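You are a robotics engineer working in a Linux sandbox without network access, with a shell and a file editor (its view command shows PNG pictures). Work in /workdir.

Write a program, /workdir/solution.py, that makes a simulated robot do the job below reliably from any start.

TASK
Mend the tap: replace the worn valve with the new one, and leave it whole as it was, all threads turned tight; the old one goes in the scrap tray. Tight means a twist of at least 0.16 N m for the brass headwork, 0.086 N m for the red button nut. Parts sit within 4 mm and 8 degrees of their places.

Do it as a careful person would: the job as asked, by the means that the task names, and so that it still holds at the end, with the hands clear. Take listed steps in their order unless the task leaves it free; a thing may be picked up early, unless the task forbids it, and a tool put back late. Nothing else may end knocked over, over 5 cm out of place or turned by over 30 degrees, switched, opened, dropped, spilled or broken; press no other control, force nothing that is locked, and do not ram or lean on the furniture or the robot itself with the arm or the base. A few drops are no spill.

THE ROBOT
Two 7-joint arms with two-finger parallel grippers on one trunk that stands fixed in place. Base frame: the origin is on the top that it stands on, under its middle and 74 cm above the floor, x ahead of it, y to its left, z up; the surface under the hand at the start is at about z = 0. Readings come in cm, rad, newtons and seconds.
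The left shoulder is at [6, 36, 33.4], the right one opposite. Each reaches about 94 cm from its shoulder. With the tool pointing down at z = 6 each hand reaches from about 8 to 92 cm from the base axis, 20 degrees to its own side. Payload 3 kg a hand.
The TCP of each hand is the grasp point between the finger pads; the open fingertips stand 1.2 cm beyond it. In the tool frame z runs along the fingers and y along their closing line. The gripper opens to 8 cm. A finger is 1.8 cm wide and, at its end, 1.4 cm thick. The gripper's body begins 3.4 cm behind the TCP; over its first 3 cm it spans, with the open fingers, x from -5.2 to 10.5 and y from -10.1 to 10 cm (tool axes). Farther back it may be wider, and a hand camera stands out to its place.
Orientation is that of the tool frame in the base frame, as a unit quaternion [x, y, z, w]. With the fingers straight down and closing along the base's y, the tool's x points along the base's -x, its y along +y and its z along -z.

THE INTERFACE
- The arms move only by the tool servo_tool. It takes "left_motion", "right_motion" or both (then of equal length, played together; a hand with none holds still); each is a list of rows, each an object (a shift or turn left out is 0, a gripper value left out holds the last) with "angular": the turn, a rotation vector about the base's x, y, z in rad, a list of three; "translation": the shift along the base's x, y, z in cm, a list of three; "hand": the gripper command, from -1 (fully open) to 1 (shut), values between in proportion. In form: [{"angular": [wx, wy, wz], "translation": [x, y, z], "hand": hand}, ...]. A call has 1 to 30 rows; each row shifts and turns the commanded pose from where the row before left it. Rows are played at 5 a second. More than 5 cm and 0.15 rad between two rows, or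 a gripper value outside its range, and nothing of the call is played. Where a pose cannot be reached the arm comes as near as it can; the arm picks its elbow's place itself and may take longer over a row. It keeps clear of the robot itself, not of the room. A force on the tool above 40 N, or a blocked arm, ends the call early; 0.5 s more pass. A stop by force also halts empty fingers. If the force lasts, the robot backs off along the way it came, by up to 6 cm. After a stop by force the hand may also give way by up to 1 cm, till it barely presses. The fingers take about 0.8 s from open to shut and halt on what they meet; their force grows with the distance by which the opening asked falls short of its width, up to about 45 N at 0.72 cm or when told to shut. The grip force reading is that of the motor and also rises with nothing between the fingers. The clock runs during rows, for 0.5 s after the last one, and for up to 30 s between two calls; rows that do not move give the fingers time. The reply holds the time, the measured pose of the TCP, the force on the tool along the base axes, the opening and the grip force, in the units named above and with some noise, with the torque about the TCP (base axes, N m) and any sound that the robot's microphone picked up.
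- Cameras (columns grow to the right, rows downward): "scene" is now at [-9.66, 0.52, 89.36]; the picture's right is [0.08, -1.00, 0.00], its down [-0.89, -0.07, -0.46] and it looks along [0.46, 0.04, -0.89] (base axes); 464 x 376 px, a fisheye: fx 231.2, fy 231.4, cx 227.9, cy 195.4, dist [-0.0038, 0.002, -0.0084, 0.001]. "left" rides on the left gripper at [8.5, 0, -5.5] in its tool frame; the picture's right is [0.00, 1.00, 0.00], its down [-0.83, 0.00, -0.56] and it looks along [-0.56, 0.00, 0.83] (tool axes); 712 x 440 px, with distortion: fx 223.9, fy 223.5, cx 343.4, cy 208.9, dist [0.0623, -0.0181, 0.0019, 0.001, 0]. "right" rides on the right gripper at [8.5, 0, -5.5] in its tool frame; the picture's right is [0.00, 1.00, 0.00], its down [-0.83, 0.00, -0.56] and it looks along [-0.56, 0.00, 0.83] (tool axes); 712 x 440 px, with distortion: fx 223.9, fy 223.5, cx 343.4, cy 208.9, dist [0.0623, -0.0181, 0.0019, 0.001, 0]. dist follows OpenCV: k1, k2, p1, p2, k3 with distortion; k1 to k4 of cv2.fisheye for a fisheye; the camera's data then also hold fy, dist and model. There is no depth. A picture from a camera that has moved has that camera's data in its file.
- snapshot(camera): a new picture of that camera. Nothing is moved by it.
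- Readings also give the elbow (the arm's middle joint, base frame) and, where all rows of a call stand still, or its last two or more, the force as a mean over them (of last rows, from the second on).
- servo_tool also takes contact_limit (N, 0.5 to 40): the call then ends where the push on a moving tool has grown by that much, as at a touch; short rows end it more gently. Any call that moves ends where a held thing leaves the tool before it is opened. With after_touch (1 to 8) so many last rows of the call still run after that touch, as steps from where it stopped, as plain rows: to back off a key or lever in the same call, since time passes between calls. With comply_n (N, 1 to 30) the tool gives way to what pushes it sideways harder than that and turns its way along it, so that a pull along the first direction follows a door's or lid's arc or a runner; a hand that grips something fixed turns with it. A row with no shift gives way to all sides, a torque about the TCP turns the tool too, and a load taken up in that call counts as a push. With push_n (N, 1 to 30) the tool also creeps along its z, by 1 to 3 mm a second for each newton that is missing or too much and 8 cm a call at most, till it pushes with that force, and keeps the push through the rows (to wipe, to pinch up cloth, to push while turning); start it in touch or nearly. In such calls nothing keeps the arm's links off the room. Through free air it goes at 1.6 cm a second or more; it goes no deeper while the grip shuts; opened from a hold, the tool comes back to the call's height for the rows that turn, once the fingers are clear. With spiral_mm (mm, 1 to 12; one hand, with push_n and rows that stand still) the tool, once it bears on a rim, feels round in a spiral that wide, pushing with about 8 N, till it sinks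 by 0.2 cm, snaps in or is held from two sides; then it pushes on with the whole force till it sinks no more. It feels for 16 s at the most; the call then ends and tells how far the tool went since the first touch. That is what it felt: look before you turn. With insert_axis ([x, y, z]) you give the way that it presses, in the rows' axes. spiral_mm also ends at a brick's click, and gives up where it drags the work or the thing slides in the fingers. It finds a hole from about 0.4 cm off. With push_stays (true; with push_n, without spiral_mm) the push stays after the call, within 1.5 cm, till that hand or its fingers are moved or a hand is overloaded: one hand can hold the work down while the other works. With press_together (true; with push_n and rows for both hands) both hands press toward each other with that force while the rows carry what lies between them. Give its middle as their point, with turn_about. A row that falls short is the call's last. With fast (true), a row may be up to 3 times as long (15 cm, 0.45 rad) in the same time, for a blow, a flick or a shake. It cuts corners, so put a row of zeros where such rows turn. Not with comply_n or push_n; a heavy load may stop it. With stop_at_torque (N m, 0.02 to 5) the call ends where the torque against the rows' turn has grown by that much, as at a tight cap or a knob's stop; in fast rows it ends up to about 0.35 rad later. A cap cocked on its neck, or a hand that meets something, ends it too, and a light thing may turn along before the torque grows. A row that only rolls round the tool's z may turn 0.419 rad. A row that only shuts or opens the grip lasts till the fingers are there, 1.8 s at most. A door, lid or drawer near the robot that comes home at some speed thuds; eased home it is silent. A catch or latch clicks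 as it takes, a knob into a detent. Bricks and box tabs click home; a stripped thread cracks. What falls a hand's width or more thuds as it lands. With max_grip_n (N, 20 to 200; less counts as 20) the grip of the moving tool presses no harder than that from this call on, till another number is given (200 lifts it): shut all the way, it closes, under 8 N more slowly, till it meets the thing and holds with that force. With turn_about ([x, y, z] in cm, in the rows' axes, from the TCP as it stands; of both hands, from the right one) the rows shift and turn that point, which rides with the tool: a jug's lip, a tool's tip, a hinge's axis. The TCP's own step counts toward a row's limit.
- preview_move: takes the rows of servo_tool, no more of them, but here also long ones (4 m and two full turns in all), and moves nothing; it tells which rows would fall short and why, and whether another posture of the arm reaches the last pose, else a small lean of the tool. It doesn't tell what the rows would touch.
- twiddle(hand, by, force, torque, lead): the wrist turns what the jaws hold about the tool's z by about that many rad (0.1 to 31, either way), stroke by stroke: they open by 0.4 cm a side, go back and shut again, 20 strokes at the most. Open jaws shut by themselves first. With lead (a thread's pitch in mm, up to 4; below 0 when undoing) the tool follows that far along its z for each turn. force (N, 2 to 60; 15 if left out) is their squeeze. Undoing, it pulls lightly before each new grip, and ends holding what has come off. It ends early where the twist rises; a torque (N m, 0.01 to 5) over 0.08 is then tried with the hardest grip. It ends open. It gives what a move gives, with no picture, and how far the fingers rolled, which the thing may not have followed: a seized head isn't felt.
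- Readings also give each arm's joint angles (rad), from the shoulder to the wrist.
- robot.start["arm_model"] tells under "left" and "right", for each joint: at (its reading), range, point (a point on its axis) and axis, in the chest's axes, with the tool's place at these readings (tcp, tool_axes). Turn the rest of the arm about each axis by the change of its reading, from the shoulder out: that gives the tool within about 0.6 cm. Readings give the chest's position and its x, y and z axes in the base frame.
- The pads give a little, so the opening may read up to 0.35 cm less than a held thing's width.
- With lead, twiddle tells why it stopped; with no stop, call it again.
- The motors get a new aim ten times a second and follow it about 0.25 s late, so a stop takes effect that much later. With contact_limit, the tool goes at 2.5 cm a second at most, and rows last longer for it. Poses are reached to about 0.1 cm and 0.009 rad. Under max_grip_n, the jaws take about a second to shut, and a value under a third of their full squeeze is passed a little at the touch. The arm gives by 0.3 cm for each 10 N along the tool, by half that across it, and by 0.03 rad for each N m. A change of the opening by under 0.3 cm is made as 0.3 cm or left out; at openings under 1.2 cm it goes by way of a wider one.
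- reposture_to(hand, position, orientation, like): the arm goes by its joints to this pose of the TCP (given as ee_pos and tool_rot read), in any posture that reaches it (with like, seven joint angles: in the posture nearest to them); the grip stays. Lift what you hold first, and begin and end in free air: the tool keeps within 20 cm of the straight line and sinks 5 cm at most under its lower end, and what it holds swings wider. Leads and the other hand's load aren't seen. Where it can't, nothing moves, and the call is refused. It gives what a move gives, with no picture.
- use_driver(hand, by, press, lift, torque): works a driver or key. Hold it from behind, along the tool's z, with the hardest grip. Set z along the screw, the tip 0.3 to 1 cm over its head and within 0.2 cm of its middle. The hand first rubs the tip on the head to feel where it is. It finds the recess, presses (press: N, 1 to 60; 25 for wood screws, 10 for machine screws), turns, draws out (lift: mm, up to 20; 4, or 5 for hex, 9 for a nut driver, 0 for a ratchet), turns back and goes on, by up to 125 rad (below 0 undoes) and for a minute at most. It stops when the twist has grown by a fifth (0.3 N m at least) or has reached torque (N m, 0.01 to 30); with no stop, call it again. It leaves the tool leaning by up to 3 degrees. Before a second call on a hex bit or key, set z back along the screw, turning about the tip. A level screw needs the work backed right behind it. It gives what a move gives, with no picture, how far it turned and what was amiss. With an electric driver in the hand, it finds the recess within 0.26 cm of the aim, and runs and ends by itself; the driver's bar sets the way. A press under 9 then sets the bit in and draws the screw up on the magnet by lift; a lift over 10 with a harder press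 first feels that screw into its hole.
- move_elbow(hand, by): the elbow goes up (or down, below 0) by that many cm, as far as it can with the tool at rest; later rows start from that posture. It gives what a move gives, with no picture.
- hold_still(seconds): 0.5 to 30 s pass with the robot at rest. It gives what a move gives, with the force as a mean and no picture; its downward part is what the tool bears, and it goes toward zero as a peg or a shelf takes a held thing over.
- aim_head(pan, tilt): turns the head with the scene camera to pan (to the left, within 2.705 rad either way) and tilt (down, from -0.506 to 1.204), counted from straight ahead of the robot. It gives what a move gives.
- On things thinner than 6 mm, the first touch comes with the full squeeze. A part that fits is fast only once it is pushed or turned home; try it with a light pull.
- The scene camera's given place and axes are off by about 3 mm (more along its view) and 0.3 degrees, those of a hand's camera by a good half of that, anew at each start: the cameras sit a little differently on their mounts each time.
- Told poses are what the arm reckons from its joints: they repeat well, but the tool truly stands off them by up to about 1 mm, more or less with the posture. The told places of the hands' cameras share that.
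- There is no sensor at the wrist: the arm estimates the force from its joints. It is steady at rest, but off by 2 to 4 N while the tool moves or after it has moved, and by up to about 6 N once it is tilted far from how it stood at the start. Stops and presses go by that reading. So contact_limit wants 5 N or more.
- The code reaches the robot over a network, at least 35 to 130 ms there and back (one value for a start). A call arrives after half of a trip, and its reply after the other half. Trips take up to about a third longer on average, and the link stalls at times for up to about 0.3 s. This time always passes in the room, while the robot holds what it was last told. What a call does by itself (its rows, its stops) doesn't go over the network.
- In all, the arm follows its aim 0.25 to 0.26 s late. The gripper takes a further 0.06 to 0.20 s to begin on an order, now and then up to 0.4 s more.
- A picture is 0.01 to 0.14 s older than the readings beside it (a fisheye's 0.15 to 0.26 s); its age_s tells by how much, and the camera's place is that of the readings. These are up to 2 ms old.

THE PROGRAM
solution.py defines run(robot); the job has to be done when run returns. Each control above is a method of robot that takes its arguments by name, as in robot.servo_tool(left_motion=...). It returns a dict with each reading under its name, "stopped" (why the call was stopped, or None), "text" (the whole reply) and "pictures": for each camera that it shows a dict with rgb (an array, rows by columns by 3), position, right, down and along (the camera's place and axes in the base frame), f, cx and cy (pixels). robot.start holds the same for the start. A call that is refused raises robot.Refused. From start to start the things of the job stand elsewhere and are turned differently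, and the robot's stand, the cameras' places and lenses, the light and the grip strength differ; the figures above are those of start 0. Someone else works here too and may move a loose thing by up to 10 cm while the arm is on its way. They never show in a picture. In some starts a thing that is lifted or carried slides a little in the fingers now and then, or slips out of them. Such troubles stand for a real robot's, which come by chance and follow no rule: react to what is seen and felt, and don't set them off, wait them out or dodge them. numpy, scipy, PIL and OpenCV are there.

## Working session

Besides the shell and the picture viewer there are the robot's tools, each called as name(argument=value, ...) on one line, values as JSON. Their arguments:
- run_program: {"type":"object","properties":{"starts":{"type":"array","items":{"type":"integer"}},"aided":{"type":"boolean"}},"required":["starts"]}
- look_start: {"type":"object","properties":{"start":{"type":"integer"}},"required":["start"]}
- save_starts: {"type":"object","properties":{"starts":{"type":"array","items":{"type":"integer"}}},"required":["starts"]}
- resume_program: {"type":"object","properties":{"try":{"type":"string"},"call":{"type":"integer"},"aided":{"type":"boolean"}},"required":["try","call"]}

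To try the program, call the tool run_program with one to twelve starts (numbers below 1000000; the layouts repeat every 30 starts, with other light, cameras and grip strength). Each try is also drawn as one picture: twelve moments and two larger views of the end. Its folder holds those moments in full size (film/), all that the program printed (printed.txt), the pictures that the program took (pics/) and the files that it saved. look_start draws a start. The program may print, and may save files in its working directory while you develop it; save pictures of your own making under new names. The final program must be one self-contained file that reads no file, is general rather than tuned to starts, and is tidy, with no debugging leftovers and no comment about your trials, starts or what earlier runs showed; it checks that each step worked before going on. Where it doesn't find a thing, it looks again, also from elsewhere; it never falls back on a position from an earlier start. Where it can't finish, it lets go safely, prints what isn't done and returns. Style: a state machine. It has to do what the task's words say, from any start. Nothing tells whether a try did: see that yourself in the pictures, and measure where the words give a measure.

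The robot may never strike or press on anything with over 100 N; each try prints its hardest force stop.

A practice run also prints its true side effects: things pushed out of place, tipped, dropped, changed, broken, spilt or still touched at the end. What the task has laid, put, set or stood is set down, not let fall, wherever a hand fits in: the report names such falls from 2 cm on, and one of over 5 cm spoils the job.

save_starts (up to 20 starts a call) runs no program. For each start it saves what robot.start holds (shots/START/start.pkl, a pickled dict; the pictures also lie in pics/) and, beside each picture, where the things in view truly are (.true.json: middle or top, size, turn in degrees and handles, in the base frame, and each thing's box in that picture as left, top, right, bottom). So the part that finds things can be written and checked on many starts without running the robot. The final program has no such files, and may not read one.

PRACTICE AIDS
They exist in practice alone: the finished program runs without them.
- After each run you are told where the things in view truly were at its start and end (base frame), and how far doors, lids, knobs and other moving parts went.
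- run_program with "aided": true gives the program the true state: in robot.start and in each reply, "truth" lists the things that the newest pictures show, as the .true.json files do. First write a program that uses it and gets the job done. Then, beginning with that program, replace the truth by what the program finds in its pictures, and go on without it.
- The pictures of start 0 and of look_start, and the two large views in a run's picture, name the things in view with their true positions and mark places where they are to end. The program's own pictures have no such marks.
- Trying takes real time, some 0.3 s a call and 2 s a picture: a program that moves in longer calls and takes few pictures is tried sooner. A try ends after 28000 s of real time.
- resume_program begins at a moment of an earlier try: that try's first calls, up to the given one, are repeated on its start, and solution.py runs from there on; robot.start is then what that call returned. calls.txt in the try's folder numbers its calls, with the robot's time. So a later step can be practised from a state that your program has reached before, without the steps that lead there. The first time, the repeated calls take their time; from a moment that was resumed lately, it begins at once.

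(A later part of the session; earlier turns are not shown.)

```bash
cd /workdir; ctx(){ grep -n -B$3 -A$4 "$2" runs/029_start$1/log.txt | cut -d- -f2- | cut -c1-210; }; echo == 44; grep -n -B4 -A3 "above 40\|too high\|force on the tool [a-z]* 4\|blocked" runs/029_start44/log.txt | cut -c1-230 | head -30; grep -o "stopped in row.*" runs/029_start44/log.txt | sed 's/row [0-9]*/row N/' | cut -c1-70 | sort | uniq -c; echo == 41;  ctx 41 "TROUBLE in fit" 12 22
```

```text
== 44
     30 stopped in row N (right hand): the force on the tool changed by as muc
      1 stopped in row N (right hand): the force on the tool passed its limit 
      2 stopped in row N (right hand): the held thing left the tool; the comma
== 41
   first_in_reach [27.59, 41.12, 3.8] yaw 2.75 lean 0.00
      .  332.0 servo 4 [0.4]  [27.55, 41.12, 9.24] F [0.4, -0.5, -0.4] T 0.07 w 5.69 q [1.0, 1.3, 0.7, 0.7, -0.7, 1.3, -1.3] 
      .  332.8 servo 1 [0.4]  [27.61, 41.09, 9.34] F [1.2, -0.7, -0.4] T 0.05 w 4.11 q [1.0, 1.3, 0.7, 0.7, -0.7, 1.3, -1.3] 
      .  333.5 servo 1   [27.57, 41.09, 8.33] F [0.9, 0.1, 1.1] T 0.18 w 2.78 q [1.0, 1.4, 0.7, 0.6, -0.7, 1.3, -1.3] 
      .  335.9 servo 9  {'contact_limit': 9} [27.49, 41.04, 3.82] F [0.2, -0.7, 0.4] T -0.05 w 2.5 q [1.1, 1.5, 0.7, 0.4, -0.7, 1.3, -1.3] 
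      .  337.4 servo 1 [1.0] {'max_grip_n': 22} [27.48, 41.04, 3.79] F [0.1, -0.7, 0.5] T -0.05 w 0.47 q [1.1, 1.5, 0.7, 0.4, -0.7, 1.3, -1.3] 
      .  338.4 servo 1 [0.4]  [27.56, 41.04, 3.86] F [0.1, -0.7, 0.2] T -0.07 w 2.39 q [1.1, 1.5, 0.7, 0.4, -0.7, 1.3, -1.3] 
      .  339.9 servo 4   [27.58, 41.14, 3.91] F [1.0, -0.4, 0.2] T 0.02 w 2.39 q [1.1, 1.4, 0.5, 0.5, -0.5, 1.2, -2.9] 
      .  342.3 servo 1 [1.0] {'max_grip_n': 22} [27.56, 41.09, 3.78] F [1.1, -0.6, 1.0] T 0.06 w 0.55 q [1.1, 1.4, 0.5, 0.5, -0.5, 1.2, -2.9] 
      .  343.4 servo 3   [27.61, 41.08, 5.28] F [0.5, -0.9, -1.5] T -0.04 w 0.55 q [1.1, 1.4, 0.5, 0.6, -0.5, 1.2, -2.9] 
 343.4 FIT new valve previews 41 cpu 19
   TROUBLE in first_in_reach : the hand cannot get there
268:   TROUBLE in fit : the hand cannot get there
 343.4 RECOVER new valve previews 61 cpu 20
      .  346.1 servo 3   [27.57, 41.07, 6.85] F [0.4, -1.5, -1.1] T -0.04 w 0.55 q [1.1, 1.3, 0.5, 0.7, -0.5, 1.2, -2.9] 
 346.1 SET_DOWN new valve previews 61 cpu 20
   first_in_reach [46.87, -10.17, 2.9] yaw 3.27 lean 0.00
      .  348.4 servo 3   [27.52, 41.02, 15.39] F [0.3, -0.1, -1.1] T -0.01 w 0.55 q [0.9, 1.4, 1.2, 0.7, -1.2, 1.5, -2.8] 
      .  352.3 servo 16   [46.8, -10.2, 15.44] F [0.2, 1.5, 0.7] T 0.07 w 0.55 q [-0.9, 1.0, 1.5, 2.4, -1.2, 1.1, -1.9] 
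      .  353.2 servo 2   [46.83, -10.16, 10.25] F [-0.4, -0.7, 1.4] T 0.03 w 0.55 q [-0.8, 1.0, 1.3, 2.3, -1.3, 1.0, -1.9] 
      .  356.2 servo 12  {'contact_limit': 9} [46.83, -10.15, 4.42] F [-0.2, 0.3, 1.6] T 0.01 w 0.55 q [-0.7, 1.1, 1.2, 2.3, -1.4, 1.0, -1.8] 
      .  359.3 servo 16  {'contact_limit': 6} [46.89, -10.15, 2.99] F [-0.6, 0.4, 1.9] T -0.01 w 0.55 q [-0.7, 1.1, 1.2, 2.3, -1.4, 1.0, -1.8] stopped in row 13 (right hand): the force on the tool changed by as
      .  360.0 servo 1   [46.89, -10.15, 2.99] F [-0.4, 0.6, 1.5] T -0.01 w 0.55 q [-0.7, 1.1, 1.2, 2.3, -1.4, 1.0, -1.8] 
      .  360.9 servo 1 [0.4624999999999999]  [46.79, -10.1, 3.01] F [0.0, 0.1, 1.1] T -0.03 w 2.13 q [-0.7, 1.1, 1.2, 2.3, -1.4, 1.0, -1.8] 
      .  362.1 servo 3   [46.8, -10.17, 8.59] F [0.1, -0.1, -1.1] T -0.1 w 2.13 q [-0.8, 1.0, 1.3, 2.3, -1.3, 1.0, -1.9] 
      .  362.9 servo 1   [46.81, -10.18, 9.0] F [0.3, 0.2, -2.2] T -0.05 w 2.13 q [-0.8, 1.0, 1.3, 2.3, -1.3, 1.0, -1.9] 
      .  364.6 servo 6   [37.9, -9.98, 28.02] F [1.0, -0.5, -1.0] T -0.09 w 2.13 q [-1.2, 1.0, 2.0, 2.5, -0.9, 1.3, -1.9] 
      .  368.6 repos 0  {'hand': 'right', 'position': [38.00000000000004, -10.000000000000007, 28.000000000000007], 'orientation': [-0.9978182900399487, -0.06602014890738124, 0.0, -0.0], 'like': [0.682316554874
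 368.6 FIND new valve previews 62 cpu 20
   first_in_reach [40.92, -10.94, 9.81] yaw 3.27 lean 0.00
      .  370.4 servo 6 [-1.0]  [40.88, -10.96, 9.83] F [0.0, -0.3, 0.5] T -0.08 w 8.01 q [0.6, 0.1, -0.0, 2.6, 0.0, 0.4, -2.7] 
      find_part 1 [46.8, -10.17, 1.65] yaw 0 tilt 0 score 0.72
      find_part 1 [46.8, -10.17, 1.65] yaw 0 tilt 0 score 0.71
   examine [46.9, -10.2] -> [46.8, -10.17, 1.65] yaw 0 tilt 0 score 0.71 | true [46.7, -10.1, 1.7] yaw -149.0 tilt 0
 370.4 PICK new valve previews 63 cpu 20
```

```bash
cd /workdir; ls; ls dev dev/s; wc -l dev/s/*; cat dev/mk2.sh; ls runs | tail -20
```

```text
__pycache__
dev
pics
runs
shots
solution.py
start0
dev:
arm.py
base.py
cam.py
e1.py
e10.py
e11.py
e12.py
e13.py
e14.py
e15.py
e16.py
e17.py
e18.py
e2.py
e3.py
e4.py
e5.py
e6.py
e7.py
e8.py
e9.py
j1.py
j2.py
lib0.py
lib1.py
match.py
mk.sh
mk2.sh
mont.py
pk.py
s
s_025
shapes.py
t_cal.py
t_fit.py
t_grip.py
t_look.py
t_post.py
t_prof.py
t_sur.py
t_wide.py
view.py

dev/s:
a_arm.py
b_see.py
c_things.py
d_room.py
e_job.py
x1.py
z_dev.py
  160 dev/s/a_arm.py
  156 dev/s/b_see.py
  183 dev/s/c_things.py
  179 dev/s/d_room.py
  622 dev/s/e_job.py
   44 dev/s/x1.py
   80 dev/s/z_dev.py
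 1424 total
#!/bin/bash
cd /workdir/dev/s; cat a_arm.py b_see.py c_things.py d_room.py e_job.py "$@" > /workdir/solution.py; python3 -m py_compile /workdir/solution.py && wc -l /workdir/solution.py
026_start44
026_start7
027_start18
027_start33
027_start44
027_start5
027_start7
028_start18
028_start33
028_start44
028_start5
028_start7
029_start32
029_start35
029_start36
029_start41
029_start44
029_start53
029_start56
029_start59
```

```bash
cd /workdir; cat dev/s/e_job.py
```

```text
# --------------------------------------------------------------------------------------------------
# The job: a state machine. Each state is a method that returns the next state, or raises Trouble.
# --------------------------------------------------------------------------------------------------

STATIONS = [Pose(np.array([24.0, 0, 38]), 0.0), Pose(np.array([40.0, -20, 36]), 0.0), Pose(np.array([32.0, 20, 36]), 0.6)]
SPARE_STATIONS = [Pose(np.array([46.0, 0, 34]), 0.0), Pose(np.array([42.0, -8, 34]), 2.6), Pose(np.array([38.0, 16, 34]), 3.2)]
LIGHT, FULL = 22, 200
NUT_TWIST = 0.086
PATIENCE = 10


class Job:
    def __init__(self, robot):
        self.robot, self.arm, self.room = robot, Arm(robot, 'right'), Room()
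        self.error = np.zeros(8)        # of the hand camera's told place
        self.surveyed = []              # the pictures from the stations, to compare later ones with
        self.part = NUT                 # the part that is being worked on
        self.hold = None                # how it sits in the hand, while it is carried
        self.grips = []                 # the measured poses in which the hand has held a part that is fast on the tap
        self.sound = 0                  # how many parts on the tap are known to sit as they should in the end
        self.unseen = []                # loose parts that have to be looked for
        self.handle_yaw = None          # of the handle as it was found, from the spout
        self.square_yaw = None          # of the spindle's square once the headwork is tight, from the spout
        self.troubles = Counter()

    def run(self):
        state = self.survey
        while state:
            try:
                state = state()
            except (Trouble, self.robot.Refused) as trouble:
                print(f'{self.part.name}: {trouble}')
                self.troubles[self.part] += 1
                lost_cause = self.troubles[self.part] > PATIENCE or not self.room.tray
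                state = None if state == self.give_up else self.give_up if lost_cause else self.recover
        self.report()

    def report(self):
        undone = [f'the {part.name} is not fitted' for part in MENDED[self.sound:]]
        if not self.room.in_tray(WORN_VALVE):
            undone.insert(0, 'the worn valve is not in the scrap tray')
        print('Not done: ' + ', '.join(undone) if undone else 'The tap is mended and the worn valve is in the scrap tray.')

    # ---- States ----------------------------------------------------------------------------------

    def survey(self):
        """Put the left hand aside and find the tap from above."""
        left = Arm(self.robot, 'left')
        left.move(left.pose.at(46))
        left.move(Pose(np.array([38.0, 50, 46]), 0.0))
        self.go(self.arm.pose.at(max(self.arm.pose.pos[2], 38)), width=8.0)
        for stations in (STATIONS, SPARE_STATIONS):
            for station in stations:
                self.go(station)
                self.surveyed.append(self.look().picture)
            views = self.survey_views()[-3:]
            button = find_button(views, [35, 5], 35)
            tap = button and locate(views, PLATE, Place(point(button.xy, PLATE_TOP)), 0.8, np.arange(0, TURN, 0.04))
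            if tap and tap.score > 0.2:
                self.room.tap = replace(tap, middle=point(button.xy, PLATE_TOP))
                self.room.see_rest(views)
                return self.aim
        raise Trouble('the tap is not to be seen')

    def aim(self):
        """Look at the red button from all round, for the tap's axis and the camera's error; then find the rest."""
        room = self.room
        sightings = [(view, find_button([view], room.tap.xy, 2.5)) for view in self.survey_views()]
        for yaw, ahead, z in ((0.0, 5, 21), (1.6, 0, 19.5), (3.15, 5, 21), (3.15, 0, 19.5)):
            self.fly(Pose(point(room.tap.xy + ahead * heading(yaw), z), yaw))
            view = self.look()
            sightings.append((view, find_button([view], room.tap.xy, 2.5)))
        if sum(button is not None for _, button in sightings[-4:]) < 3:
            raise Trouble('its red top does not show from near by')
        room.tap.middle[:2], self.error = fit_camera([(view, button) for view, button in sightings if button])
        views = self.survey_views()
        room.see_rest(views)
        if not (room.see_tray(views, [35, 0], 45) or room.see_tray(self.tour(SPARE_STATIONS), [35, 0], 45)):
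            raise Trouble('the scrap tray is not to be seen')
        near = (room.board or room.tap).xy
        middle, _ = patch(views, BRASS, point(near, 1.2), 10 if room.board else 30, 1.8)
        room.loose[NEW_VALVE] = Place(point(middle, 2.5))
        return self.choose

    def choose(self):
        """Decide which part is next."""
        room = self.room
        self.ease_elbow()
        if self.unseen:
            self.part = self.unseen[0]
            return self.find
        if len(room.stack) > self.sound:
            self.part = room.stack[-1]
            return self.take
        if not room.in_tray(WORN_VALVE) or self.sound < len(MENDED):
            self.part = MENDED[self.sound] if room.in_tray(WORN_VALVE) else WORN_VALVE
            return self.find
        return self.finish

    def take(self):
        """Put the fingers round the top part on the tap, and grip it unless it has to be unscrewed."""
        room, arm, part = self.room, self.arm, self.part
        yaw = self.near_yaw(arm.pose.yaw, room.tap.xy)
        if part is HANDLE:
            handle = self.see_on_tap()
            if self.handle_yaw is None:
                self.handle_yaw = handle.yaw - room.tap.yaw
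            yaw = self.near_yaw(handle.yaw + QUARTER / 2, room.tap.xy, QUARTER)
        elif part.turns:
            yaw = arm.yaw_range(room.tap.xy)[0]
        foot = self.reach_round(yaw)
        if part.turns:
            return lambda: self.unscrew(foot)
        self.grip(part.width)
        self.come_off(foot)
        return self.set_down

    def unscrew(self, foot):
        """Undo the part stroke by stroke till it comes away."""
        arm, part = self.arm, self.part
        low, high = arm.yaw_range(self.room.tap.xy)
        left = TURN * part.turns * np.clip((part.mouth - foot) / (part.mouth - part.seat), 0, 1)
        for count in range(2 * math.ceil(TURN * part.turns / (high - low))):
            self.stroke(low, high, FULL, rise=part.pitch * np.clip(left, 0, high - low) / TURN, ease=0.0 if count else 0.6)
            left -= high - low
            level = arm.measured[2]
            if left < 2.0 and self.comes_away():
                self.come_off(part.mouth + arm.measured[2] - level)
                return self.set_down
            arm.open(part.opening)
        raise Trouble('it does not come off its thread')

    def set_down(self):
        """Stand the held part, as upright as can be, on a free spot; the worn valve goes in the scrap tray."""
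        room, arm, part, hold = self.room, self.arm, self.part, self.hold
        if part is WORN_VALVE:
            self.hover(self.first_in_reach(self.set_down_poses()))
            if not room.see_tray([self.look()], room.tray.xy, 18):
                raise Trouble('the scrap tray does not show')
        pose = self.first_in_reach(self.set_down_poses())
        upright = hold.place(pose).tilt < 0.1
        clear = room.lowest(pose, hold.width)
        self.fly(pose.at(pose.pos[2] + 1.5))
        if not self.touch(max(pose.pos[2] - 0.8, clear - 0.2)) and clear < pose.pos[2] - 0.5:
            raise Trouble('there is nothing to stand it on')
        self.check_hold()
        room.loose[part] = hold.place(pose)
        self.let_go(min(hold.width + 1.6, 8.0))
        if part is WORN_VALVE or not upright:
            self.unseen.append(part)
        return self.choose

    def find(self):
        """See where and how the part lies: where it was last known to be, or else wherever it has got to."""
        room, part = self.room, self.part
        last = room.loose.pop(part, None)
        place = self.examine(last.xy) if last else None
        if place is None:
            print(f'{part.name}: looking for it')
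            place = self.search(last.xy if last else room.tap.xy)
        room.loose[part] = place
        if part in self.unseen:
            self.unseen.remove(part)
            if part not in MENDED[self.sound:][:1] or len(room.stack) > self.sound or not room.in_tray(WORN_VALVE):
                return self.choose
        return self.choose if part is WORN_VALVE and room.in_tray(part) else self.pick

    def pick(self):
        """Grip the part where it lies. A round one is gripped a second time, crosswise, which centres it."""
        room, arm, part = self.room, self.arm, self.part
        place = room.loose[part]
        width = part.width if place.tilt == 0 else part.side_grip[1]
        opening = part.opening if place.tilt == 0 else min(width + 1.8, 8.0)
        pose = self.first_in_reach(self.pick_poses(place, opening))
        self.fly(pose, opening)
        self.grip(width)
        crosswise = self.crosswise(pose, opening) if place.tilt == 0 else None
        if crosswise and arm.reaches([crosswise]):
            arm.open(opening)
            self.turn(crosswise.yaw)
            self.grip(width)
        if part is HANDLE and place.tilt == 0:
            place = replace(place, yaw=arm.pose.yaw + QUARTER / 2)
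        self.hold = Hold.of(part, replace(place, middle=place.middle + point(arm.pose.pos - pose.pos, 0)), arm.pose, width)
        del room.loose[part]
        self.lift()
        return self.fit if part is not WORN_VALVE and place.tilt == pose.lean == 0 else self.set_down

    def fit(self):
        """Lower the held part onto the tap by feel."""
        room, arm, part = self.room, self.arm, self.part
        pose = self.first_in_reach(self.fit_poses())
        self.fly(pose.at(pose.pos[2] + part.entry - part.mouth + 0.5))
        for spirals_left in (2, 1, 0):
            self.touch(pose.pos[2] - 0.5)
            self.check_hold()
            if arm.measured[2] < pose.pos[2] + 0.3:
                break
            if not spirals_left:
                raise Trouble('it does not go home')
            arm.play([{}] * 3, push_n=8, spiral_mm=3, insert_axis=[0, 0, -1])
            arm.adopt()
        if part.turns:
            return self.screw
        room.stack.append(part)
        self.let_go(part.opening)
        return self.check

    def screw(self):
        """Start the thread under a light push, and run the part down to a little short of its seat."""
        room, arm, part = self.room, self.arm, self.part
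        low, high = arm.yaw_range(room.tap.xy)
        left = TURN * part.turns - (arm.pose.yaw - low) - 0.7
        self.turn(low, push_n=4)
        if self.comes_away():
            raise Trouble('its thread does not take')
        room.stack.append(part)
        self.hold = None
        arm.open(part.opening)
        while left > 0.3:
            angle = min(left, high - low)
            self.stroke(high, high - angle, part.squeeze, rise=-part.pitch * angle / TURN)
            arm.open(part.opening)
            left -= angle
        return self.tighten_nut if part is NUT else self.tighten_headwork

    def tighten_headwork(self):
        """Turn the headwork with the hardest grip till pictures show that it follows no more."""
        room, part, yaws = self.room, self.part, []
        middle = float(np.mean(self.arm.yaw_range(room.tap.xy)))
        for _ in range(3 * part.turns):
            self.reach_round(middle + 0.8)
            self.stroke(middle + 0.8, middle - 0.8, part.squeeze, ease=1.6)
            self.let_go(part.opening)
            yaws.append(self.see_on_tap().yaw)
            if len(yaws) > 1 and abs(wrap(yaws[-1] - yaws[-2], math.pi)) < 0.05:
                self.square_yaw = yaws[-1] - room.tap.yaw
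                return self.check
        raise Trouble('it does not get tight')

    def tighten_nut(self):
        """Turn the nut till the wrist feels more than the twist called for, then firm it up."""
        arm, part = self.arm, self.part
        middle = float(np.mean(arm.yaw_range(self.room.tap.xy)))
        self.reach_round(middle)
        arm.use(self.robot.twiddle, by=2 * TURN, force=part.squeeze, torque=1.5 * NUT_TWIST)
        if 'twist' not in (arm.reading['stopped'] or ''):
            raise Trouble('it does not get tight')
        arm.open(part.opening)
        self.stroke(middle, middle - 0.8, part.squeeze, ease=0.8)
        self.let_go(part.opening)
        return self.check

    def check(self):
        """Feel whether the part sits at its height."""
        room, part = self.room, self.part
        foot = self.feel(self.arm.pose.yaw)
        if foot is None:
            room.stack.remove(part)
            self.unseen.append(part)
            raise Trouble('it is not on the tap')
        if foot > part.seat + 0.17:
            raise Trouble('it sits too high')
        self.sound += 1
        if self.sound == len(MENDED):
            self.unseen.append(WORN_VALVE)
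        return self.choose

    def recover(self):
        """Get clear, and take stock: of the part in the hand, of the tap, and of a part that has fallen."""
        room, arm, part = self.room, self.arm, self.part
        arm.adopt()
        if self.hold and self.still_held():
            self.lift()
            return self.set_down
        fell, self.hold = self.hold is not None, None
        if fell:
            self.unseen.insert(0, part)
        fell_on_tap = fell and distance(arm.pose.pos, room.tap.xy) < 4 and part not in room.stack
        if fell and not fell_on_tap:
            room.loose[part] = Place(point(arm.pose.pos, 0))
        self.let_go(max(arm.width, part.opening))
        if fell_on_tap and self.feel(self.near_yaw(arm.pose.yaw, room.tap.xy)) is not None:
            self.unseen.remove(part)
            room.stack.append(part)
        return self.choose

    def give_up(self):
        """Put down what is held, if need be right where the hand is, and get clear."""
        if not self.room.tray:
            return None
        if self.hold and self.still_held():
            try:
                self.lift()
                self.set_down()
            except Trouble:
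                self.touch(TIP + 0.2)
        self.let_go(max(self.arm.width, self.part.opening))
        return self.finish

    def finish(self):
        self.fly(STATIONS[1], 8.0)

    # ---- Moving ----------------------------------------------------------------------------------

    def go(self, pose, **options):
        if not self.arm.move(pose, **options):
            raise Trouble(self.arm.reading['stopped'])

    def turn(self, yaw, **options):
        if not self.arm.roll(yaw, **options):
            raise Trouble(self.arm.reading['stopped'])

    def settle(self, pose):
        """In free air: bring the hand to the pose as it is measured, not just as it was told."""
        if distance(self.arm.measured, self.arm.pose.pos) > 0.13:
< truncated lines 319-334 >
...evel(self, pose):
        """The level at which the hand and its load can get over the pose from where they are."""
        start = self.arm.pose
        floor = TUB_TOP if distance(start.pos, pose.pos) > 10 else LOOSE_TOP
        return 0.7 + max(self.room.lowest(on_way, 8.0, floor, margin=1.2, hold=self.hold)
                         for on_way in [start, *start.way_to(pose, 14)])

    def first_in_reach(self, poses):
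        for pose in poses:
            start, level = self.arm.pose, max(self.flight_level(pose), pose.pos[2])
            over = start.at(max(level, start.pos[2]))
            if self.arm.reaches([over, *over.way_to(pose.at(level), 4), pose.at(pose.pos[2] - 0.3)]):
                return pose
        raise Trouble('the hand cannot get there')

    def hover(self, pose, opening=None):
        """Rise, and fly till the hand is over the pose."""
        arm = self.arm
        if distance(arm.pose.pos, pose.pos) + abs(arm.pose.yaw - pose.yaw) + abs(arm.pose.lean - pose.lean) > 0.6:
            level = self.flight_level(pose)
            if arm.pose.pos[2] < level:
                self.go(arm.pose.at(level))
            if abs(pose.yaw - arm.pose.yaw) > 1.2 and arm.pose.lean == 0 and distance(arm.pose.pos, self.room.tap.xy) < 6:
                self.turn(float(np.clip(pose.yaw, *arm.yaw_range(arm.pose.pos))))
            self.go(pose.at(max(level, pose.pos[2])), width=opening)
        else:
            self.go(pose.at(max(arm.pose.pos[2], pose.pos[2])))
        self.settle(arm.pose)
        if opening is not None and abs(arm.width - opening) > 0.3:
            arm.open(opening)
        self.check_hold()

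    def fly(self, pose, opening=None):
        """Go to a pose from above. Where anything may be in the way, the hand sinks slowly and stops at a touch."""
        arm = self.arm
        self.hover(pose, opening)
        safe = max(pose.pos[2], self.room.lowest(pose, arm.width, LOOSE_TOP, hold=self.hold))
        if arm.pose.pos[2] > safe + 0.05:
            self.go(pose.at(safe))
        if arm.pose.pos[2] > pose.pos[2] + 0.05:
            self.go(pose, step=0.5, contact_limit=9)

    def touch(self, z):
        """Lower the hand to z or till it meets something. Tells whether it met something."""
        pose = self.arm.pose
        return z < pose.pos[2] - 0.02 and not self.arm.move(pose.at(z), step=0.15, contact_limit=6)

    def lift(self):
        self.go(self.arm.pose.at(self.arm.pose.pos[2] + 1.5), step=0.5)
        self.check_hold()

    def let_go(self, opening):
        arm = self.arm
        arm.move(arm.pose.at(arm.pose.pos[2] + 0.03))
        self.hold = None
        arm.open(opening)
        clear = self.room.lowest(arm.pose, opening, LOOSE_TOP) + 0.3
        if clear > arm.pose.pos[2]:
            self.go(arm.pose.at(clear), step=2.0)

    def ease_elbow(self):
        """Bring the elbow back up, where much rolling has let it drift aside."""
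        arm = self.arm
        if abs(arm.joints[2]) > 0.55:
            self.fly(Pose(np.array([38.0, -10, 28]), self.near_yaw(arm.pose.yaw, np.array([38.0, -10]))))
            bearing = arm.bearing(arm.pose.pos)
            like = arm.joints * [0, 1, 0, 1, 0, 1, 0] + [bearing, 0, 0, 0, 0, 0, bearing - arm.pose.yaw]
            arm.use(self.robot.reposture_to, position=arm.pose.pos.tolist(), orientation=arm.pose.rot.as_quat().tolist(), like=like.tolist())

    # ---- Holding and feeling ---------------------------------------------------------------------

    def grip(self, width, force=LIGHT):
        self.arm.shut(force)
        if not -0.33 < self.arm.width - width < 0.45:
            raise Trouble('it is not between the fingers')

    def still_held(self):
        return self.arm.width > self.hold.width - 0.33

    def check_hold(self):
        if self.hold and not self.still_held():
            raise Trouble('it has slipped out of the fingers')

    def comes_away(self):
        """Whether the gripped part follows a light pull."""
        arm, before = self.arm, self.arm.measured[2]
        for _ in range(2):
            arm.move(arm.pose.at(before + 0.7), step=0.1, contact_limit=8)
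            if not 0.12 < arm.measured[2] - before < 0.45:
                break
        return arm.measured[2] - before > 0.35

    def stroke(self, start, end, force, rise=0.0, ease=0.0):
        """With the open fingers round the part on the tap: grip it at one yaw and turn it to another,
        at first slowly by the angle ease."""
        arm = self.arm
        if abs(arm.pose.yaw - start) > 0.01:
            self.turn(start)
        self.settle(replace(arm.pose, pos=point(self.room.tap.xy, arm.pose.pos[2])))
        self.grip(self.part.width, force)
        self.grips.append(Pose(arm.measured, start))
        if ease:
            self.turn(start + math.copysign(ease, end - start), step=0.1)
        if abs(arm.pose.yaw - end) > 0.01:
            self.turn(end, rise=rise)
        self.grips.append(Pose(arm.measured, end))
        self.centre_tap()

    def come_off(self, foot):
        """Lift the gripped part, whose foot is at that level, off the tap."""
        arm, part = self.arm, self.part
        self.hold = Hold.of(part, Place(point(arm.pose.pos, foot + part.shape.height / 2)), arm.pose, part.width)
        self.room.stack.remove(part)
        self.lift()

    def feel(self, yaw):
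        """The level of the part's foot on the tap, by a touch on its shoulder; None if it is not there."""
        arm, part = self.arm, self.part
        height, opening = part.shoulder
        over_foot = height + TIP + 0.08
        above = Pose(point(self.room.tap.xy, part.entry + over_foot + 0.3), yaw)
        self.hover(above, opening)
        met = not arm.move(above.at(part.seat + over_foot + 0.5), step=0.4, contact_limit=7)
        return arm.measured[2] - over_foot if met or self.touch(part.seat + over_foot - 0.6) else None

    def reach_round(self, yaw):
        """Put the open fingers round the part on the tap. Tells the level of its foot."""
        arm, part = self.arm, self.part
        foot = self.feel(yaw)
        if foot is None:
            self.room.stack.remove(part)
            self.unseen.append(part)
            raise Trouble('it is not on the tap')
        foot = part.seat if foot < part.seat + 0.06 else foot
        self.go(arm.pose.at(arm.pose.pos[2] + 0.2))
        arm.open(part.opening)
        self.go(arm.pose.at(foot + part.grip), step=0.4, contact_limit=9)
        return foot

    def centre_tap(self):
        """Each grip centres the hand on the tap's axis along its closing line; the pictures are put right to match."""
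        closing = np.array([heading(grip.yaw + QUARTER) for grip in self.grips])
        offsets = [line @ (grip.pos[:2] - self.room.tap.xy) for line, grip in zip(closing, self.grips)]
        shift = np.linalg.lstsq(closing, offsets, rcond=0.2)[0]
        self.room.tap.middle[:2] += shift
        self.error[6:] += shift

    # ---- Choosing poses --------------------------------------------------------------------------

    def crosswise(self, pose, opening):
        """A clear pose at right angles to a straight grip on a round part, or None."""
        low, high = self.arm.yaw_range(pose.pos)
        for turn in (QUARTER, -QUARTER):
            other = replace(pose, yaw=pose.yaw + turn)
            if self.part is not HANDLE and pose.lean == 0 and low < other.yaw < high and all(
                    self.room.lowest(on_way, opening, without=self.part) <= pose.pos[2] for on_way in pose.way_to(other, 5)):
                return other
        return None

    def pick_poses(self, place, opening):
        """Clear poses to grip the part in, the best first. A fallen part is taken with the hand leaning
        against the turn that will stand it up."""
        room, part, shape = self.room, self.part, self.part.shape
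        ranked = []
        if place.tilt == 0:
            target = place.middle + [0, 0, part.grip - shape.height / 2]
            yaws = self.yaws(target, place.yaw + QUARTER / 2, QUARTER) if part is HANDLE else self.yaws(target, step=math.pi / 16)
            choices = [(yaw, lean, 10 * abs(lean)) for yaw, lean in product(yaws, (0.0, -0.2, 0.25, -0.35, 0.4, -0.5, 0.55, -0.65))]
        else:
            target = place.put(np.array([0, 0, part.side_grip[0] - shape.height / 2]))
            step = math.pi if place.tilt < math.pi else QUARTER if part is HANDLE else math.pi / 6
            choices = []
            for yaw, lean in product(self.yaws(target, place.yaw, step), np.arange(-0.9, 0.6, 0.07)):
                forward = math.cos(yaw - place.yaw) > 0 if place.tilt < math.pi else lean < 0
                choices.append((yaw, lean, 10 * (lean + 0.9 if forward else 0.55 - lean)))
        for yaw, lean, cost in choices:
            pose = Pose(target, yaw, lean)
            pose = pose.at(max(target[2], place.middle[2] - shape.rest(place.tilt) + 0.12 + TIP * math.cos(lean) + 0.9 * abs(math.sin(lean))))
            margins = [margin for margin in (0.3, 0.0, -0.3) if room.lowest(pose, opening, margin=margin, without=part) <= pose.pos[2]]
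            if margins:
                single = place.tilt == 0 and not self.crosswise(pose, opening)
                ranked.append((cost - 4 * margins[0] + single + 0.1 * abs(yaw - self.arm.pose.yaw), pose))
        return [pose for _, pose in sorted(ranked, key=lambda entry: entry[0])]

    def set_down_poses(self):
        """Clear poses in which the held part stands on a free spot, those that leave it most upright first."""
        room, hold, arm = self.room, self.hold, self.arm
        if self.part is WORN_VALVE:
            outward = heading(arm.bearing(room.tray.xy))
            spots, floor = [room.tray.xy + out * outward for out in (1.5, 3.0, -1.5)], TRAY_FLOOR
        else:
            spots, floor = room.free_spots(self.part)[self.troubles[self.part]::12][:6], 0.0
        leans = sorted(np.round(np.arange(-1.5, 0.95, 0.05), 2) + 0.0, key=lambda lean: hold.place(Pose(np.zeros(3), 0.0, lean)).tilt)
        for lean, spot in product(leans, spots):
            for yaw in self.yaws(spot, arm.pose.yaw, math.pi / 6):
                pose = hold.pose(spot, floor, yaw, lean)
                if room.lowest(pose, min(hold.width + 1.6, 8.0)) <= pose.pos[2] + (0.05 if abs(lean) < 0.3 else 0.6):
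                    yield pose

    def fit_poses(self):
        """Poses in which the held part stands on the tap, turned as it should be."""
        room, arm, part, hold = self.room, self.arm, self.part, self.hold
        high = arm.yaw_range(room.tap.xy)[1]
        if part is HANDLE:
            yaws = [self.near_yaw(room.tap.yaw + self.square_yaw - hold.spin, room.tap.xy, QUARTER)]
        elif part is HEADWORK:
            yaws = [high - 0.2 - (high - 0.1 - room.tap.yaw - self.handle_yaw + hold.spin) % QUARTER]
        else:
            yaws = [high - 0.8] if part.turns else [self.near_yaw(arm.pose.yaw, room.tap.xy), *self.yaws(room.tap.xy)]
        return [hold.pose(room.tap.xy, part.mouth, yaw, 0.0) for yaw in yaws]

    # ---- Looking ---------------------------------------------------------------------------------

    def look(self):
        return View(self.robot.snapshot(camera='right')['pictures']['right'], self.error)

    def survey_views(self):
        return [View(picture, self.error) for picture in self.surveyed]

    def tour(self, stations):
        views = []
        for station in stations:
            self.fly(station, 8.0)
            views.append(self.look())
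        return views

    def look_at(self, xy, floor, shy_of=()):
        """A near view of the part at xy; with shy_of, a slanting one from another side than those yaws."""
        def poses():
            for lean, ahead in [(0.0, 6.0), (0.0, 0.0), (0.4, 6.0), (-0.3, 0.0), (0.6, 8.0), (-0.6, 0.0)][bool(shy_of):]:
                for yaw in self.yaws(xy, self.arm.pose.yaw, math.pi / 8):
                    if all(abs(wrap(yaw - other)) > 1.5 for other in shy_of):
                        height = self.part.shape.height
                        pose = Pose(point(xy, floor + height / 2) - orientation(yaw, lean).apply([ahead, 0, 7.5 + height / 5]), yaw, lean)
                        lowest = self.room.lowest(pose, 8.0, LOOSE_TOP) + 0.1
                        if lowest < pose.pos[2] + 6:
                            yield pose.at(max(pose.pos[2], lowest))

        self.fly(self.first_in_reach(poses()), 8.0)
        return self.look()

    def see_on_tap(self):
        room, part = self.room, self.part
        place = find_part([self.look_at(room.tap.xy, part.seat)], part.shape, room.tap.xy, [part.seat], 0.5, tilts=[0.0])
        if place.score < 0.25:
            raise Trouble('it does not show on the tap')
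        return place

    def examine(self, xy):
        """The part's place if it lies near xy, or None. Unless it plainly stands upright it is seen from three sides."""
        room, shape = self.room, self.part.shape
        views = [self.look_at(xy, room.levels(xy)[-1])]
        yaws = [self.arm.pose.yaw]
        place = find_part(views, shape, xy, room.levels(xy), 2.5)
        if place.score > 0.3 and (place.tilt > 0 or place.score < 0.5):
            for _ in range(2):
                try:
                    views.append(self.look_at(place.xy, room.levels(place.xy)[-1], yaws))
                    yaws.append(self.arm.pose.yaw)
                except Trouble:
                    break
        place = find_part(views, shape, place.xy, room.levels(place.xy), 1.0)
        return place if place.score > 0.36 and room.could_lie_at(place.xy, self.part, views[0]) else None

    def search(self, near):
        """Look over the table for the part: first for what has changed since the survey, then for anything small."""
        room, part, tried = self.room, self.part, []
        for stations, earlier in ((STATIONS, self.survey_views()), (SPARE_STATIONS, [None] * 3)):
            views = self.tour(stations)
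            room.see_tray(views, room.tray.xy, 18)
            places = []
            for view, before in zip(views, earlier):
                spots = [xy for xy in oddities(view, before, point(near, 0.6), 45) if room.could_lie_at(xy, part, view)]
                places += [find_part([view], part.shape, xy, room.levels(xy)[-1:], part.shape.span - 1, 0.1) for xy in spots[:8]]
            for place in sorted(places, key=lambda place: 0.003 * distance(place.xy, near) - place.score):
                if place.score > 0.25 and len(tried) < 12 and all(distance(place.xy, xy) > 2 for xy in tried):
                    tried.append(place.xy)
                    try:
                        found = self.examine(place.xy)
                    except Trouble:
                        continue
                    if found:
                        return found
        self.troubles[part] += PATIENCE // 2
        raise Trouble('it is nowhere to be seen')


def run(robot):
    Job(robot).run()
```

```bash
cd /workdir; sed -n 312,338p dev/s/e_job.py; cat dev/s/a_arm.py; cat dev/s/z_dev.py
```

```text
    def turn(self, yaw, **options):
        if not self.arm.roll(yaw, **options):
            raise Trouble(self.arm.reading['stopped'])

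    def settle(self, pose):
        """In free air: bring the hand to the pose as it is measured, not just as it was told."""
        if distance(self.arm.measured, self.arm.pose.pos) > 0.13:
            self.arm.adopt()
        if distance(self.arm.pose.pos, pose.pos) > 0.03:
            self.go(pose)

    def near_yaw(self, yaw, xy, period=0.01):
        """The yaw in the wrist's range that is nearest to the hand's own, and the same as yaw after a period."""
        low, high = self.arm.yaw_range(xy)
        middle = np.clip(self.arm.pose.yaw, low + 0.3 + period / 2, high - 0.3 - period / 2)
        return float(middle + wrap(yaw - middle, period))

    def yaws(self, xy, first=0.0, step=math.pi / 12):
        """The yaws in the wrist's range that are whole steps from the first, the nearest to the hand's own first."""
        low, high = self.arm.yaw_range(xy)
        return sorted(np.arange(low + (first - low) % step, high, step), key=lambda yaw: abs(yaw - self.arm.pose.yaw))

    def flight_level(self, pose):
        """The level at which the hand and its load can get over the pose from where they are."""
        start = self.arm.pose
        floor = TUB_TOP if distance(start.pos, pose.pos) > 10 else LOOSE_TOP
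        return 0.7 + max(self.room.lowest(on_way, 8.0, floor, margin=1.2, hold=self.hold)
"""Mends the tap with the right hand: strips it, puts the worn valve in the scrap tray, and builds
it up again round the new valve. Lengths are in cm, angles in rad, all in the base frame."""

import math
from collections import Counter
from dataclasses import dataclass, replace
from itertools import product

import cv2
import numpy as np
from scipy.ndimage import map_coordinates
from scipy.optimize import least_squares, minimize
from scipy.spatial.transform import Rotation

TURN = 2 * math.pi
QUARTER = math.pi / 2


class Trouble(Exception):
    """A step did not work out."""


def wrap(angle, period=TURN):
    return (angle + period / 2) % period - period / 2


def heading(yaw):
    return np.array([math.cos(yaw), math.sin(yaw)])


def point(xy, z):
    return np.array([xy[0], xy[1], z], float)


def distance(one, other):
    """The distance between two places, seen from above."""
    return math.hypot(one[0] - other[0], one[1] - other[1])


# --------------------------------------------------------------------------------------------------
# The arm
# --------------------------------------------------------------------------------------------------

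SHOULDER = {'left': np.array([6.0, 36.0]), 'right': np.array([6.0, -36.0])}
FINGERS_DOWN = Rotation.from_quat([0, 1, 0, 0])
TIP = 1.2


def orientation(yaw, lean=0.0):
    return Rotation.from_euler('yz', [-lean, yaw]) * FINGERS_DOWN


@dataclass
class Pose:
    """The TCP, the hand's yaw (the camera trails along it) and its lean (below 0: the camera goes up)."""
    pos: np.ndarray
    yaw: float
    lean: float = 0.0

    @property
    def rot(self):
        return orientation(self.yaw, self.lean)

    def at(self, z):
        return replace(self, pos=point(self.pos, z))

    def way_to(self, other, count):
        return [Pose(self.pos + share * (other.pos - self.pos), self.yaw + share * (other.yaw - self.yaw),
                     self.lean + share * (other.lean - self.lean)) for share in np.arange(1, count + 1) / count]


class Arm:
    """Moves one hand, and keeps track of the pose that it was last told."""

    def __init__(self, robot, side):
        self.robot, self.side, self.reading = robot, side, robot.start
        self.adopt()

    @property
    def measured(self):
        return np.array(self.reading[self.side + '_ee_pos'], float)

    @property
    def width(self):
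        return float(self.reading[self.side + '_grip_width'])

    @property
    def joints(self):
        return np.array(self.reading[self.side + '_joint angles'], float)

    def bearing(self, xy):
        away = xy[:2] - SHOULDER[self.side]
        return math.atan2(away[1], away[0])

    def yaw_range(self, xy):
        """The yaws that the right wrist can take with the hand over xy."""
        return self.bearing(xy) - 1.75, self.bearing(xy) + 3.25

    def adopt(self):
        """Take the measured pose as the one that was told."""
        self.rot = Rotation.from_quat(self.reading[self.side + '_tool_rot'])
        _, closing, along = self.rot.as_matrix().T
        rough = self.bearing(self.measured) + self.joints[6] * (1 if self.side == 'left' else -1)
        yaw = rough + wrap(math.atan2(-closing[0], closing[1]) - rough)
        lean = math.atan2(along[:2] @ heading(yaw), -along[2])
        self.pose = Pose(self.measured, yaw, lean if abs(lean) > 0.04 else 0.0)

    def play(self, rows, **options):
        for first in range(0, len(rows), 30):
            self.reading = self.robot.servo_tool(**{self.side + '_motion': rows[first:first + 30]}, **options)
            if self.reading['stopped']:
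                self.adopt()
                return False
        return True

    def follow(self, aim, count, rolling=False, width=None, **options):
        """Play evenly spaced rows to a pose, each rounded so that the rounding does not add up."""
        start, start_rot = self.pose, self.rot
        rows, at, rot = [], start.pos, start_rot
        for pose in start.way_to(aim, count):
            wanted = start_rot * Rotation.from_euler('z', start.yaw - pose.yaw) if rolling else pose.rot
            shift, turn = np.round(pose.pos - at, 2), np.round((wanted * rot.inv()).as_rotvec(), 3)
            rows.append({'translation': shift.tolist(), 'angular': turn.tolist()})
            at, rot = at + shift, Rotation.from_rotvec(turn) * rot
        if width is not None:
            rows[0]['hand'] = float(1 - width / 4)
        if not self.play(rows, **options):
            if 'contact_limit' in options:
                self.pose, self.rot = start.at(self.measured[2]), start_rot
            return False
        self.pose, self.rot = replace(aim, pos=point(at, self.measured[2]) if 'push_n' in options else at), rot
        return True

    def move(self, aim, step=3.5, **options):
        """Go straight to a pose. Tells whether nothing stopped the hand."""
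        turn = math.hypot(aim.yaw - self.pose.yaw, aim.lean - self.pose.lean) + (self.pose.rot * self.rot.inv()).magnitude()
        count = max(1, math.ceil(np.linalg.norm(aim.pos - self.pose.pos) / step), math.ceil(turn / 0.135))
        return self.follow(aim, count, **options)

    def roll(self, yaw, rise=0.0, step=0.4, **options):
        """Turn the upright hand about its own axis. Tells whether nothing stopped it."""
        count = max(1, math.ceil(abs(yaw - self.pose.yaw) / step))
        return self.follow(Pose(self.pose.pos + [0, 0, rise], yaw), count, rolling=True, **options)

    def open(self, width):
        self.play([{'hand': float(1 - width / 4)}])

    def shut(self, force):
        self.play([{'hand': 1.0}], max_grip_n=force)

    def use(self, control, **arguments):
        """Call one of the robot's own routines, and go on from where it leaves the hand."""
        self.reading = control(hand=self.side, **arguments)
        self.adopt()

    def reaches(self, poses):
        """Whether the hand can go through these poses one after the other."""
        rows = [{'translation': (after.pos - before.pos).tolist(), 'angular': (after.rot * before.rot.inv()).as_rotvec().tolist()}
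                for before, after in zip([self.pose, *poses], poses)]
        return 'every row is in reach' in self.robot.preview_move(**{self.side + '_motion': rows})['text']


# ---- development harness ----
import pickle, time, traceback
LOG = open('log.txt', 'w')
def log(*a):
    print(*a, file=LOG); LOG.flush()
def r2(v, n=2): return np.round(np.asarray(v, float), n).tolist()
TRUE = {NUT: 'red button nut', HANDLE: 'cross handle', COLLAR: 'black spindle collar', COVER: 'bell cover', HEADWORK: 'brass headwork', NEW_VALVE: 'new valve', WORN_VALVE: 'worn valve'}

class Spy:
    def __init__(s, robot):
        s.r = robot; s.start = robot.start; s.Refused = robot.Refused; s.T = {}; s.n = 0; s.t = 0; s.job = None; s.state = ''; s.previews = 0
        s.note(robot.start)
    def note(s, rep):
        for t in rep.get('truth', []) or []: s.T[t['name']] = dict(t, seen=s.n)
        s.t = rep.get('t', s.t)
    def snapshot(s, camera):
        rep = s.r.snapshot(camera=camera); s.n += 1; s.note(rep)
        pic = dict(rep['pictures'][camera]); ok, pic['rgb'] = cv2.imencode('.png', pic['rgb'])
        pickle.dump(dict(pic=pic, truth=rep.get('truth'), known=dict(s.T), error=s.job.error.copy(), tap=s.job.room.tap and (s.job.room.tap.middle.copy(), s.job.room.tap.yaw)), open('%03d_%s.pk' % (s.n, s.state), 'wb'))
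        return rep
    def preview_move(s, **k):
        s.previews += 1; return s.r.preview_move(**k)
    def __getattr__(s, name):
        f = getattr(s.r, name)
        def call(**k):
            rep = f(**k); s.note(rep)
            rows = k.get('right_motion'); opts = {a: b for a, b in k.items() if 'motion' not in a}
            if 'left_motion' not in k:
                log('      . %6.1f' % rep['t'], name[:5], len(rows or []), [r['hand'] for r in rows or [] if 'hand' in r] or '', opts or '', r2(rep['right_ee_pos']), 'F', rep['right_wrist_force'], 'T', rep['right_ft_torque'][2], 'w', rep['right_grip_width'], 'q', r2(rep['right_joint angles'], 1), (rep['stopped'] or '')[:90], *[l for l in rep['text'].split('\n') if l.startswith(('fingers', 'strokes', 'sound', 'heard', 'the right tool'))])
            return rep
        return call

def truth(spy, part):
    t = spy.T.get(TRUE[part])
    return '-' if not t else '%s yaw %s tilt %s%s' % (t['centre'], t['yaw'], t.get('tilt'), '' if t['seen'] == spy.n else ' (old)')
def show(p): return p and '%s yaw %d tilt %d score %.2f' % (r2(p.middle), math.degrees(p.yaw), math.degrees(p.tilt), p.score)

def spied(name, after=None):
    plain = getattr(Job, name)
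    def state(self, *a, **k):
        spy = self.robot
        if after is None:
            spy.state = name + '_' + self.part.name.split()[-1]
            if name != 'choose': log('%6.1f' % spy.t, name.upper(), self.part.name, 'previews', spy.previews, 'cpu %.0f' % time.process_time())
        try: out = plain(self, *a, **k)
        except (Trouble, spy.Refused) as e:
            log('   TROUBLE in', name, ':', str(e)[:200]); raise
        if after: log('  ', name, after(self, out, *a))
        return out
    setattr(Job, name, state)
for _n in ('survey', 'aim', 'choose', 'take', 'unscrew', 'set_down', 'find', 'pick', 'fit', 'screw', 'tighten_headwork', 'tighten_nut', 'check', 'recover', 'give_up', 'finish'): spied(_n)
spied('examine', lambda s, out, xy: '%s -> %s | true %s' % (r2(xy, 1), show(out), truth(s.robot, s.part)))
spied('see_on_tap', lambda s, out: '%s | true %s' % (show(out), truth(s.robot, s.part)))
spied('feel', lambda s, out, yaw: 'foot-seat %s' % (out and round(out - s.part.seat, 2)))
spied('first_in_reach', lambda s, p, poses: '%s yaw %.2f lean %.2f' % (r2(p.pos), p.yaw, p.lean))
_centre = Job.centre_tap
def centre(s):
    _centre(s); log('      centre', r2(s.room.tap.xy), r2(s.error[6:]))
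Job.centre_tap = centre
_screw = Job.screw
def screw(s):
    s.look(); log('   contact', truth(s.robot, s.part), 'wanted', round(math.degrees(s.room.tap.yaw + s.handle_yaw)), 'axis', r2(s.room.tap.xy)); return _screw(s)
Job.screw = screw
_locate = locate
def locate(views, shape, guess, reach, *a, **k):
    out = _locate(views, shape, guess, reach, *a, **k)
    if shape is not BUTTON: log('      locate', [n for n in ('PLATE', 'TRAY', 'BOARD', 'TUB', 'LEAFLET') if globals()[n] is shape][0], show(out))
    return out
_find_part = find_part
def find_part(views, *a, **k):
    out = _find_part(views, *a, **k); log('      find_part', len(views), show(out)); return out

def run(robot):
    spy = Spy(robot); job = spy.job = Job(spy)
    try: job.run()
    except Exception:
        log(traceback.format_exc()); print(traceback.format_exc()[-900:])
    log('END', spy.t, 'troubles', {p.name: n for p, n in job.troubles.items()})
```

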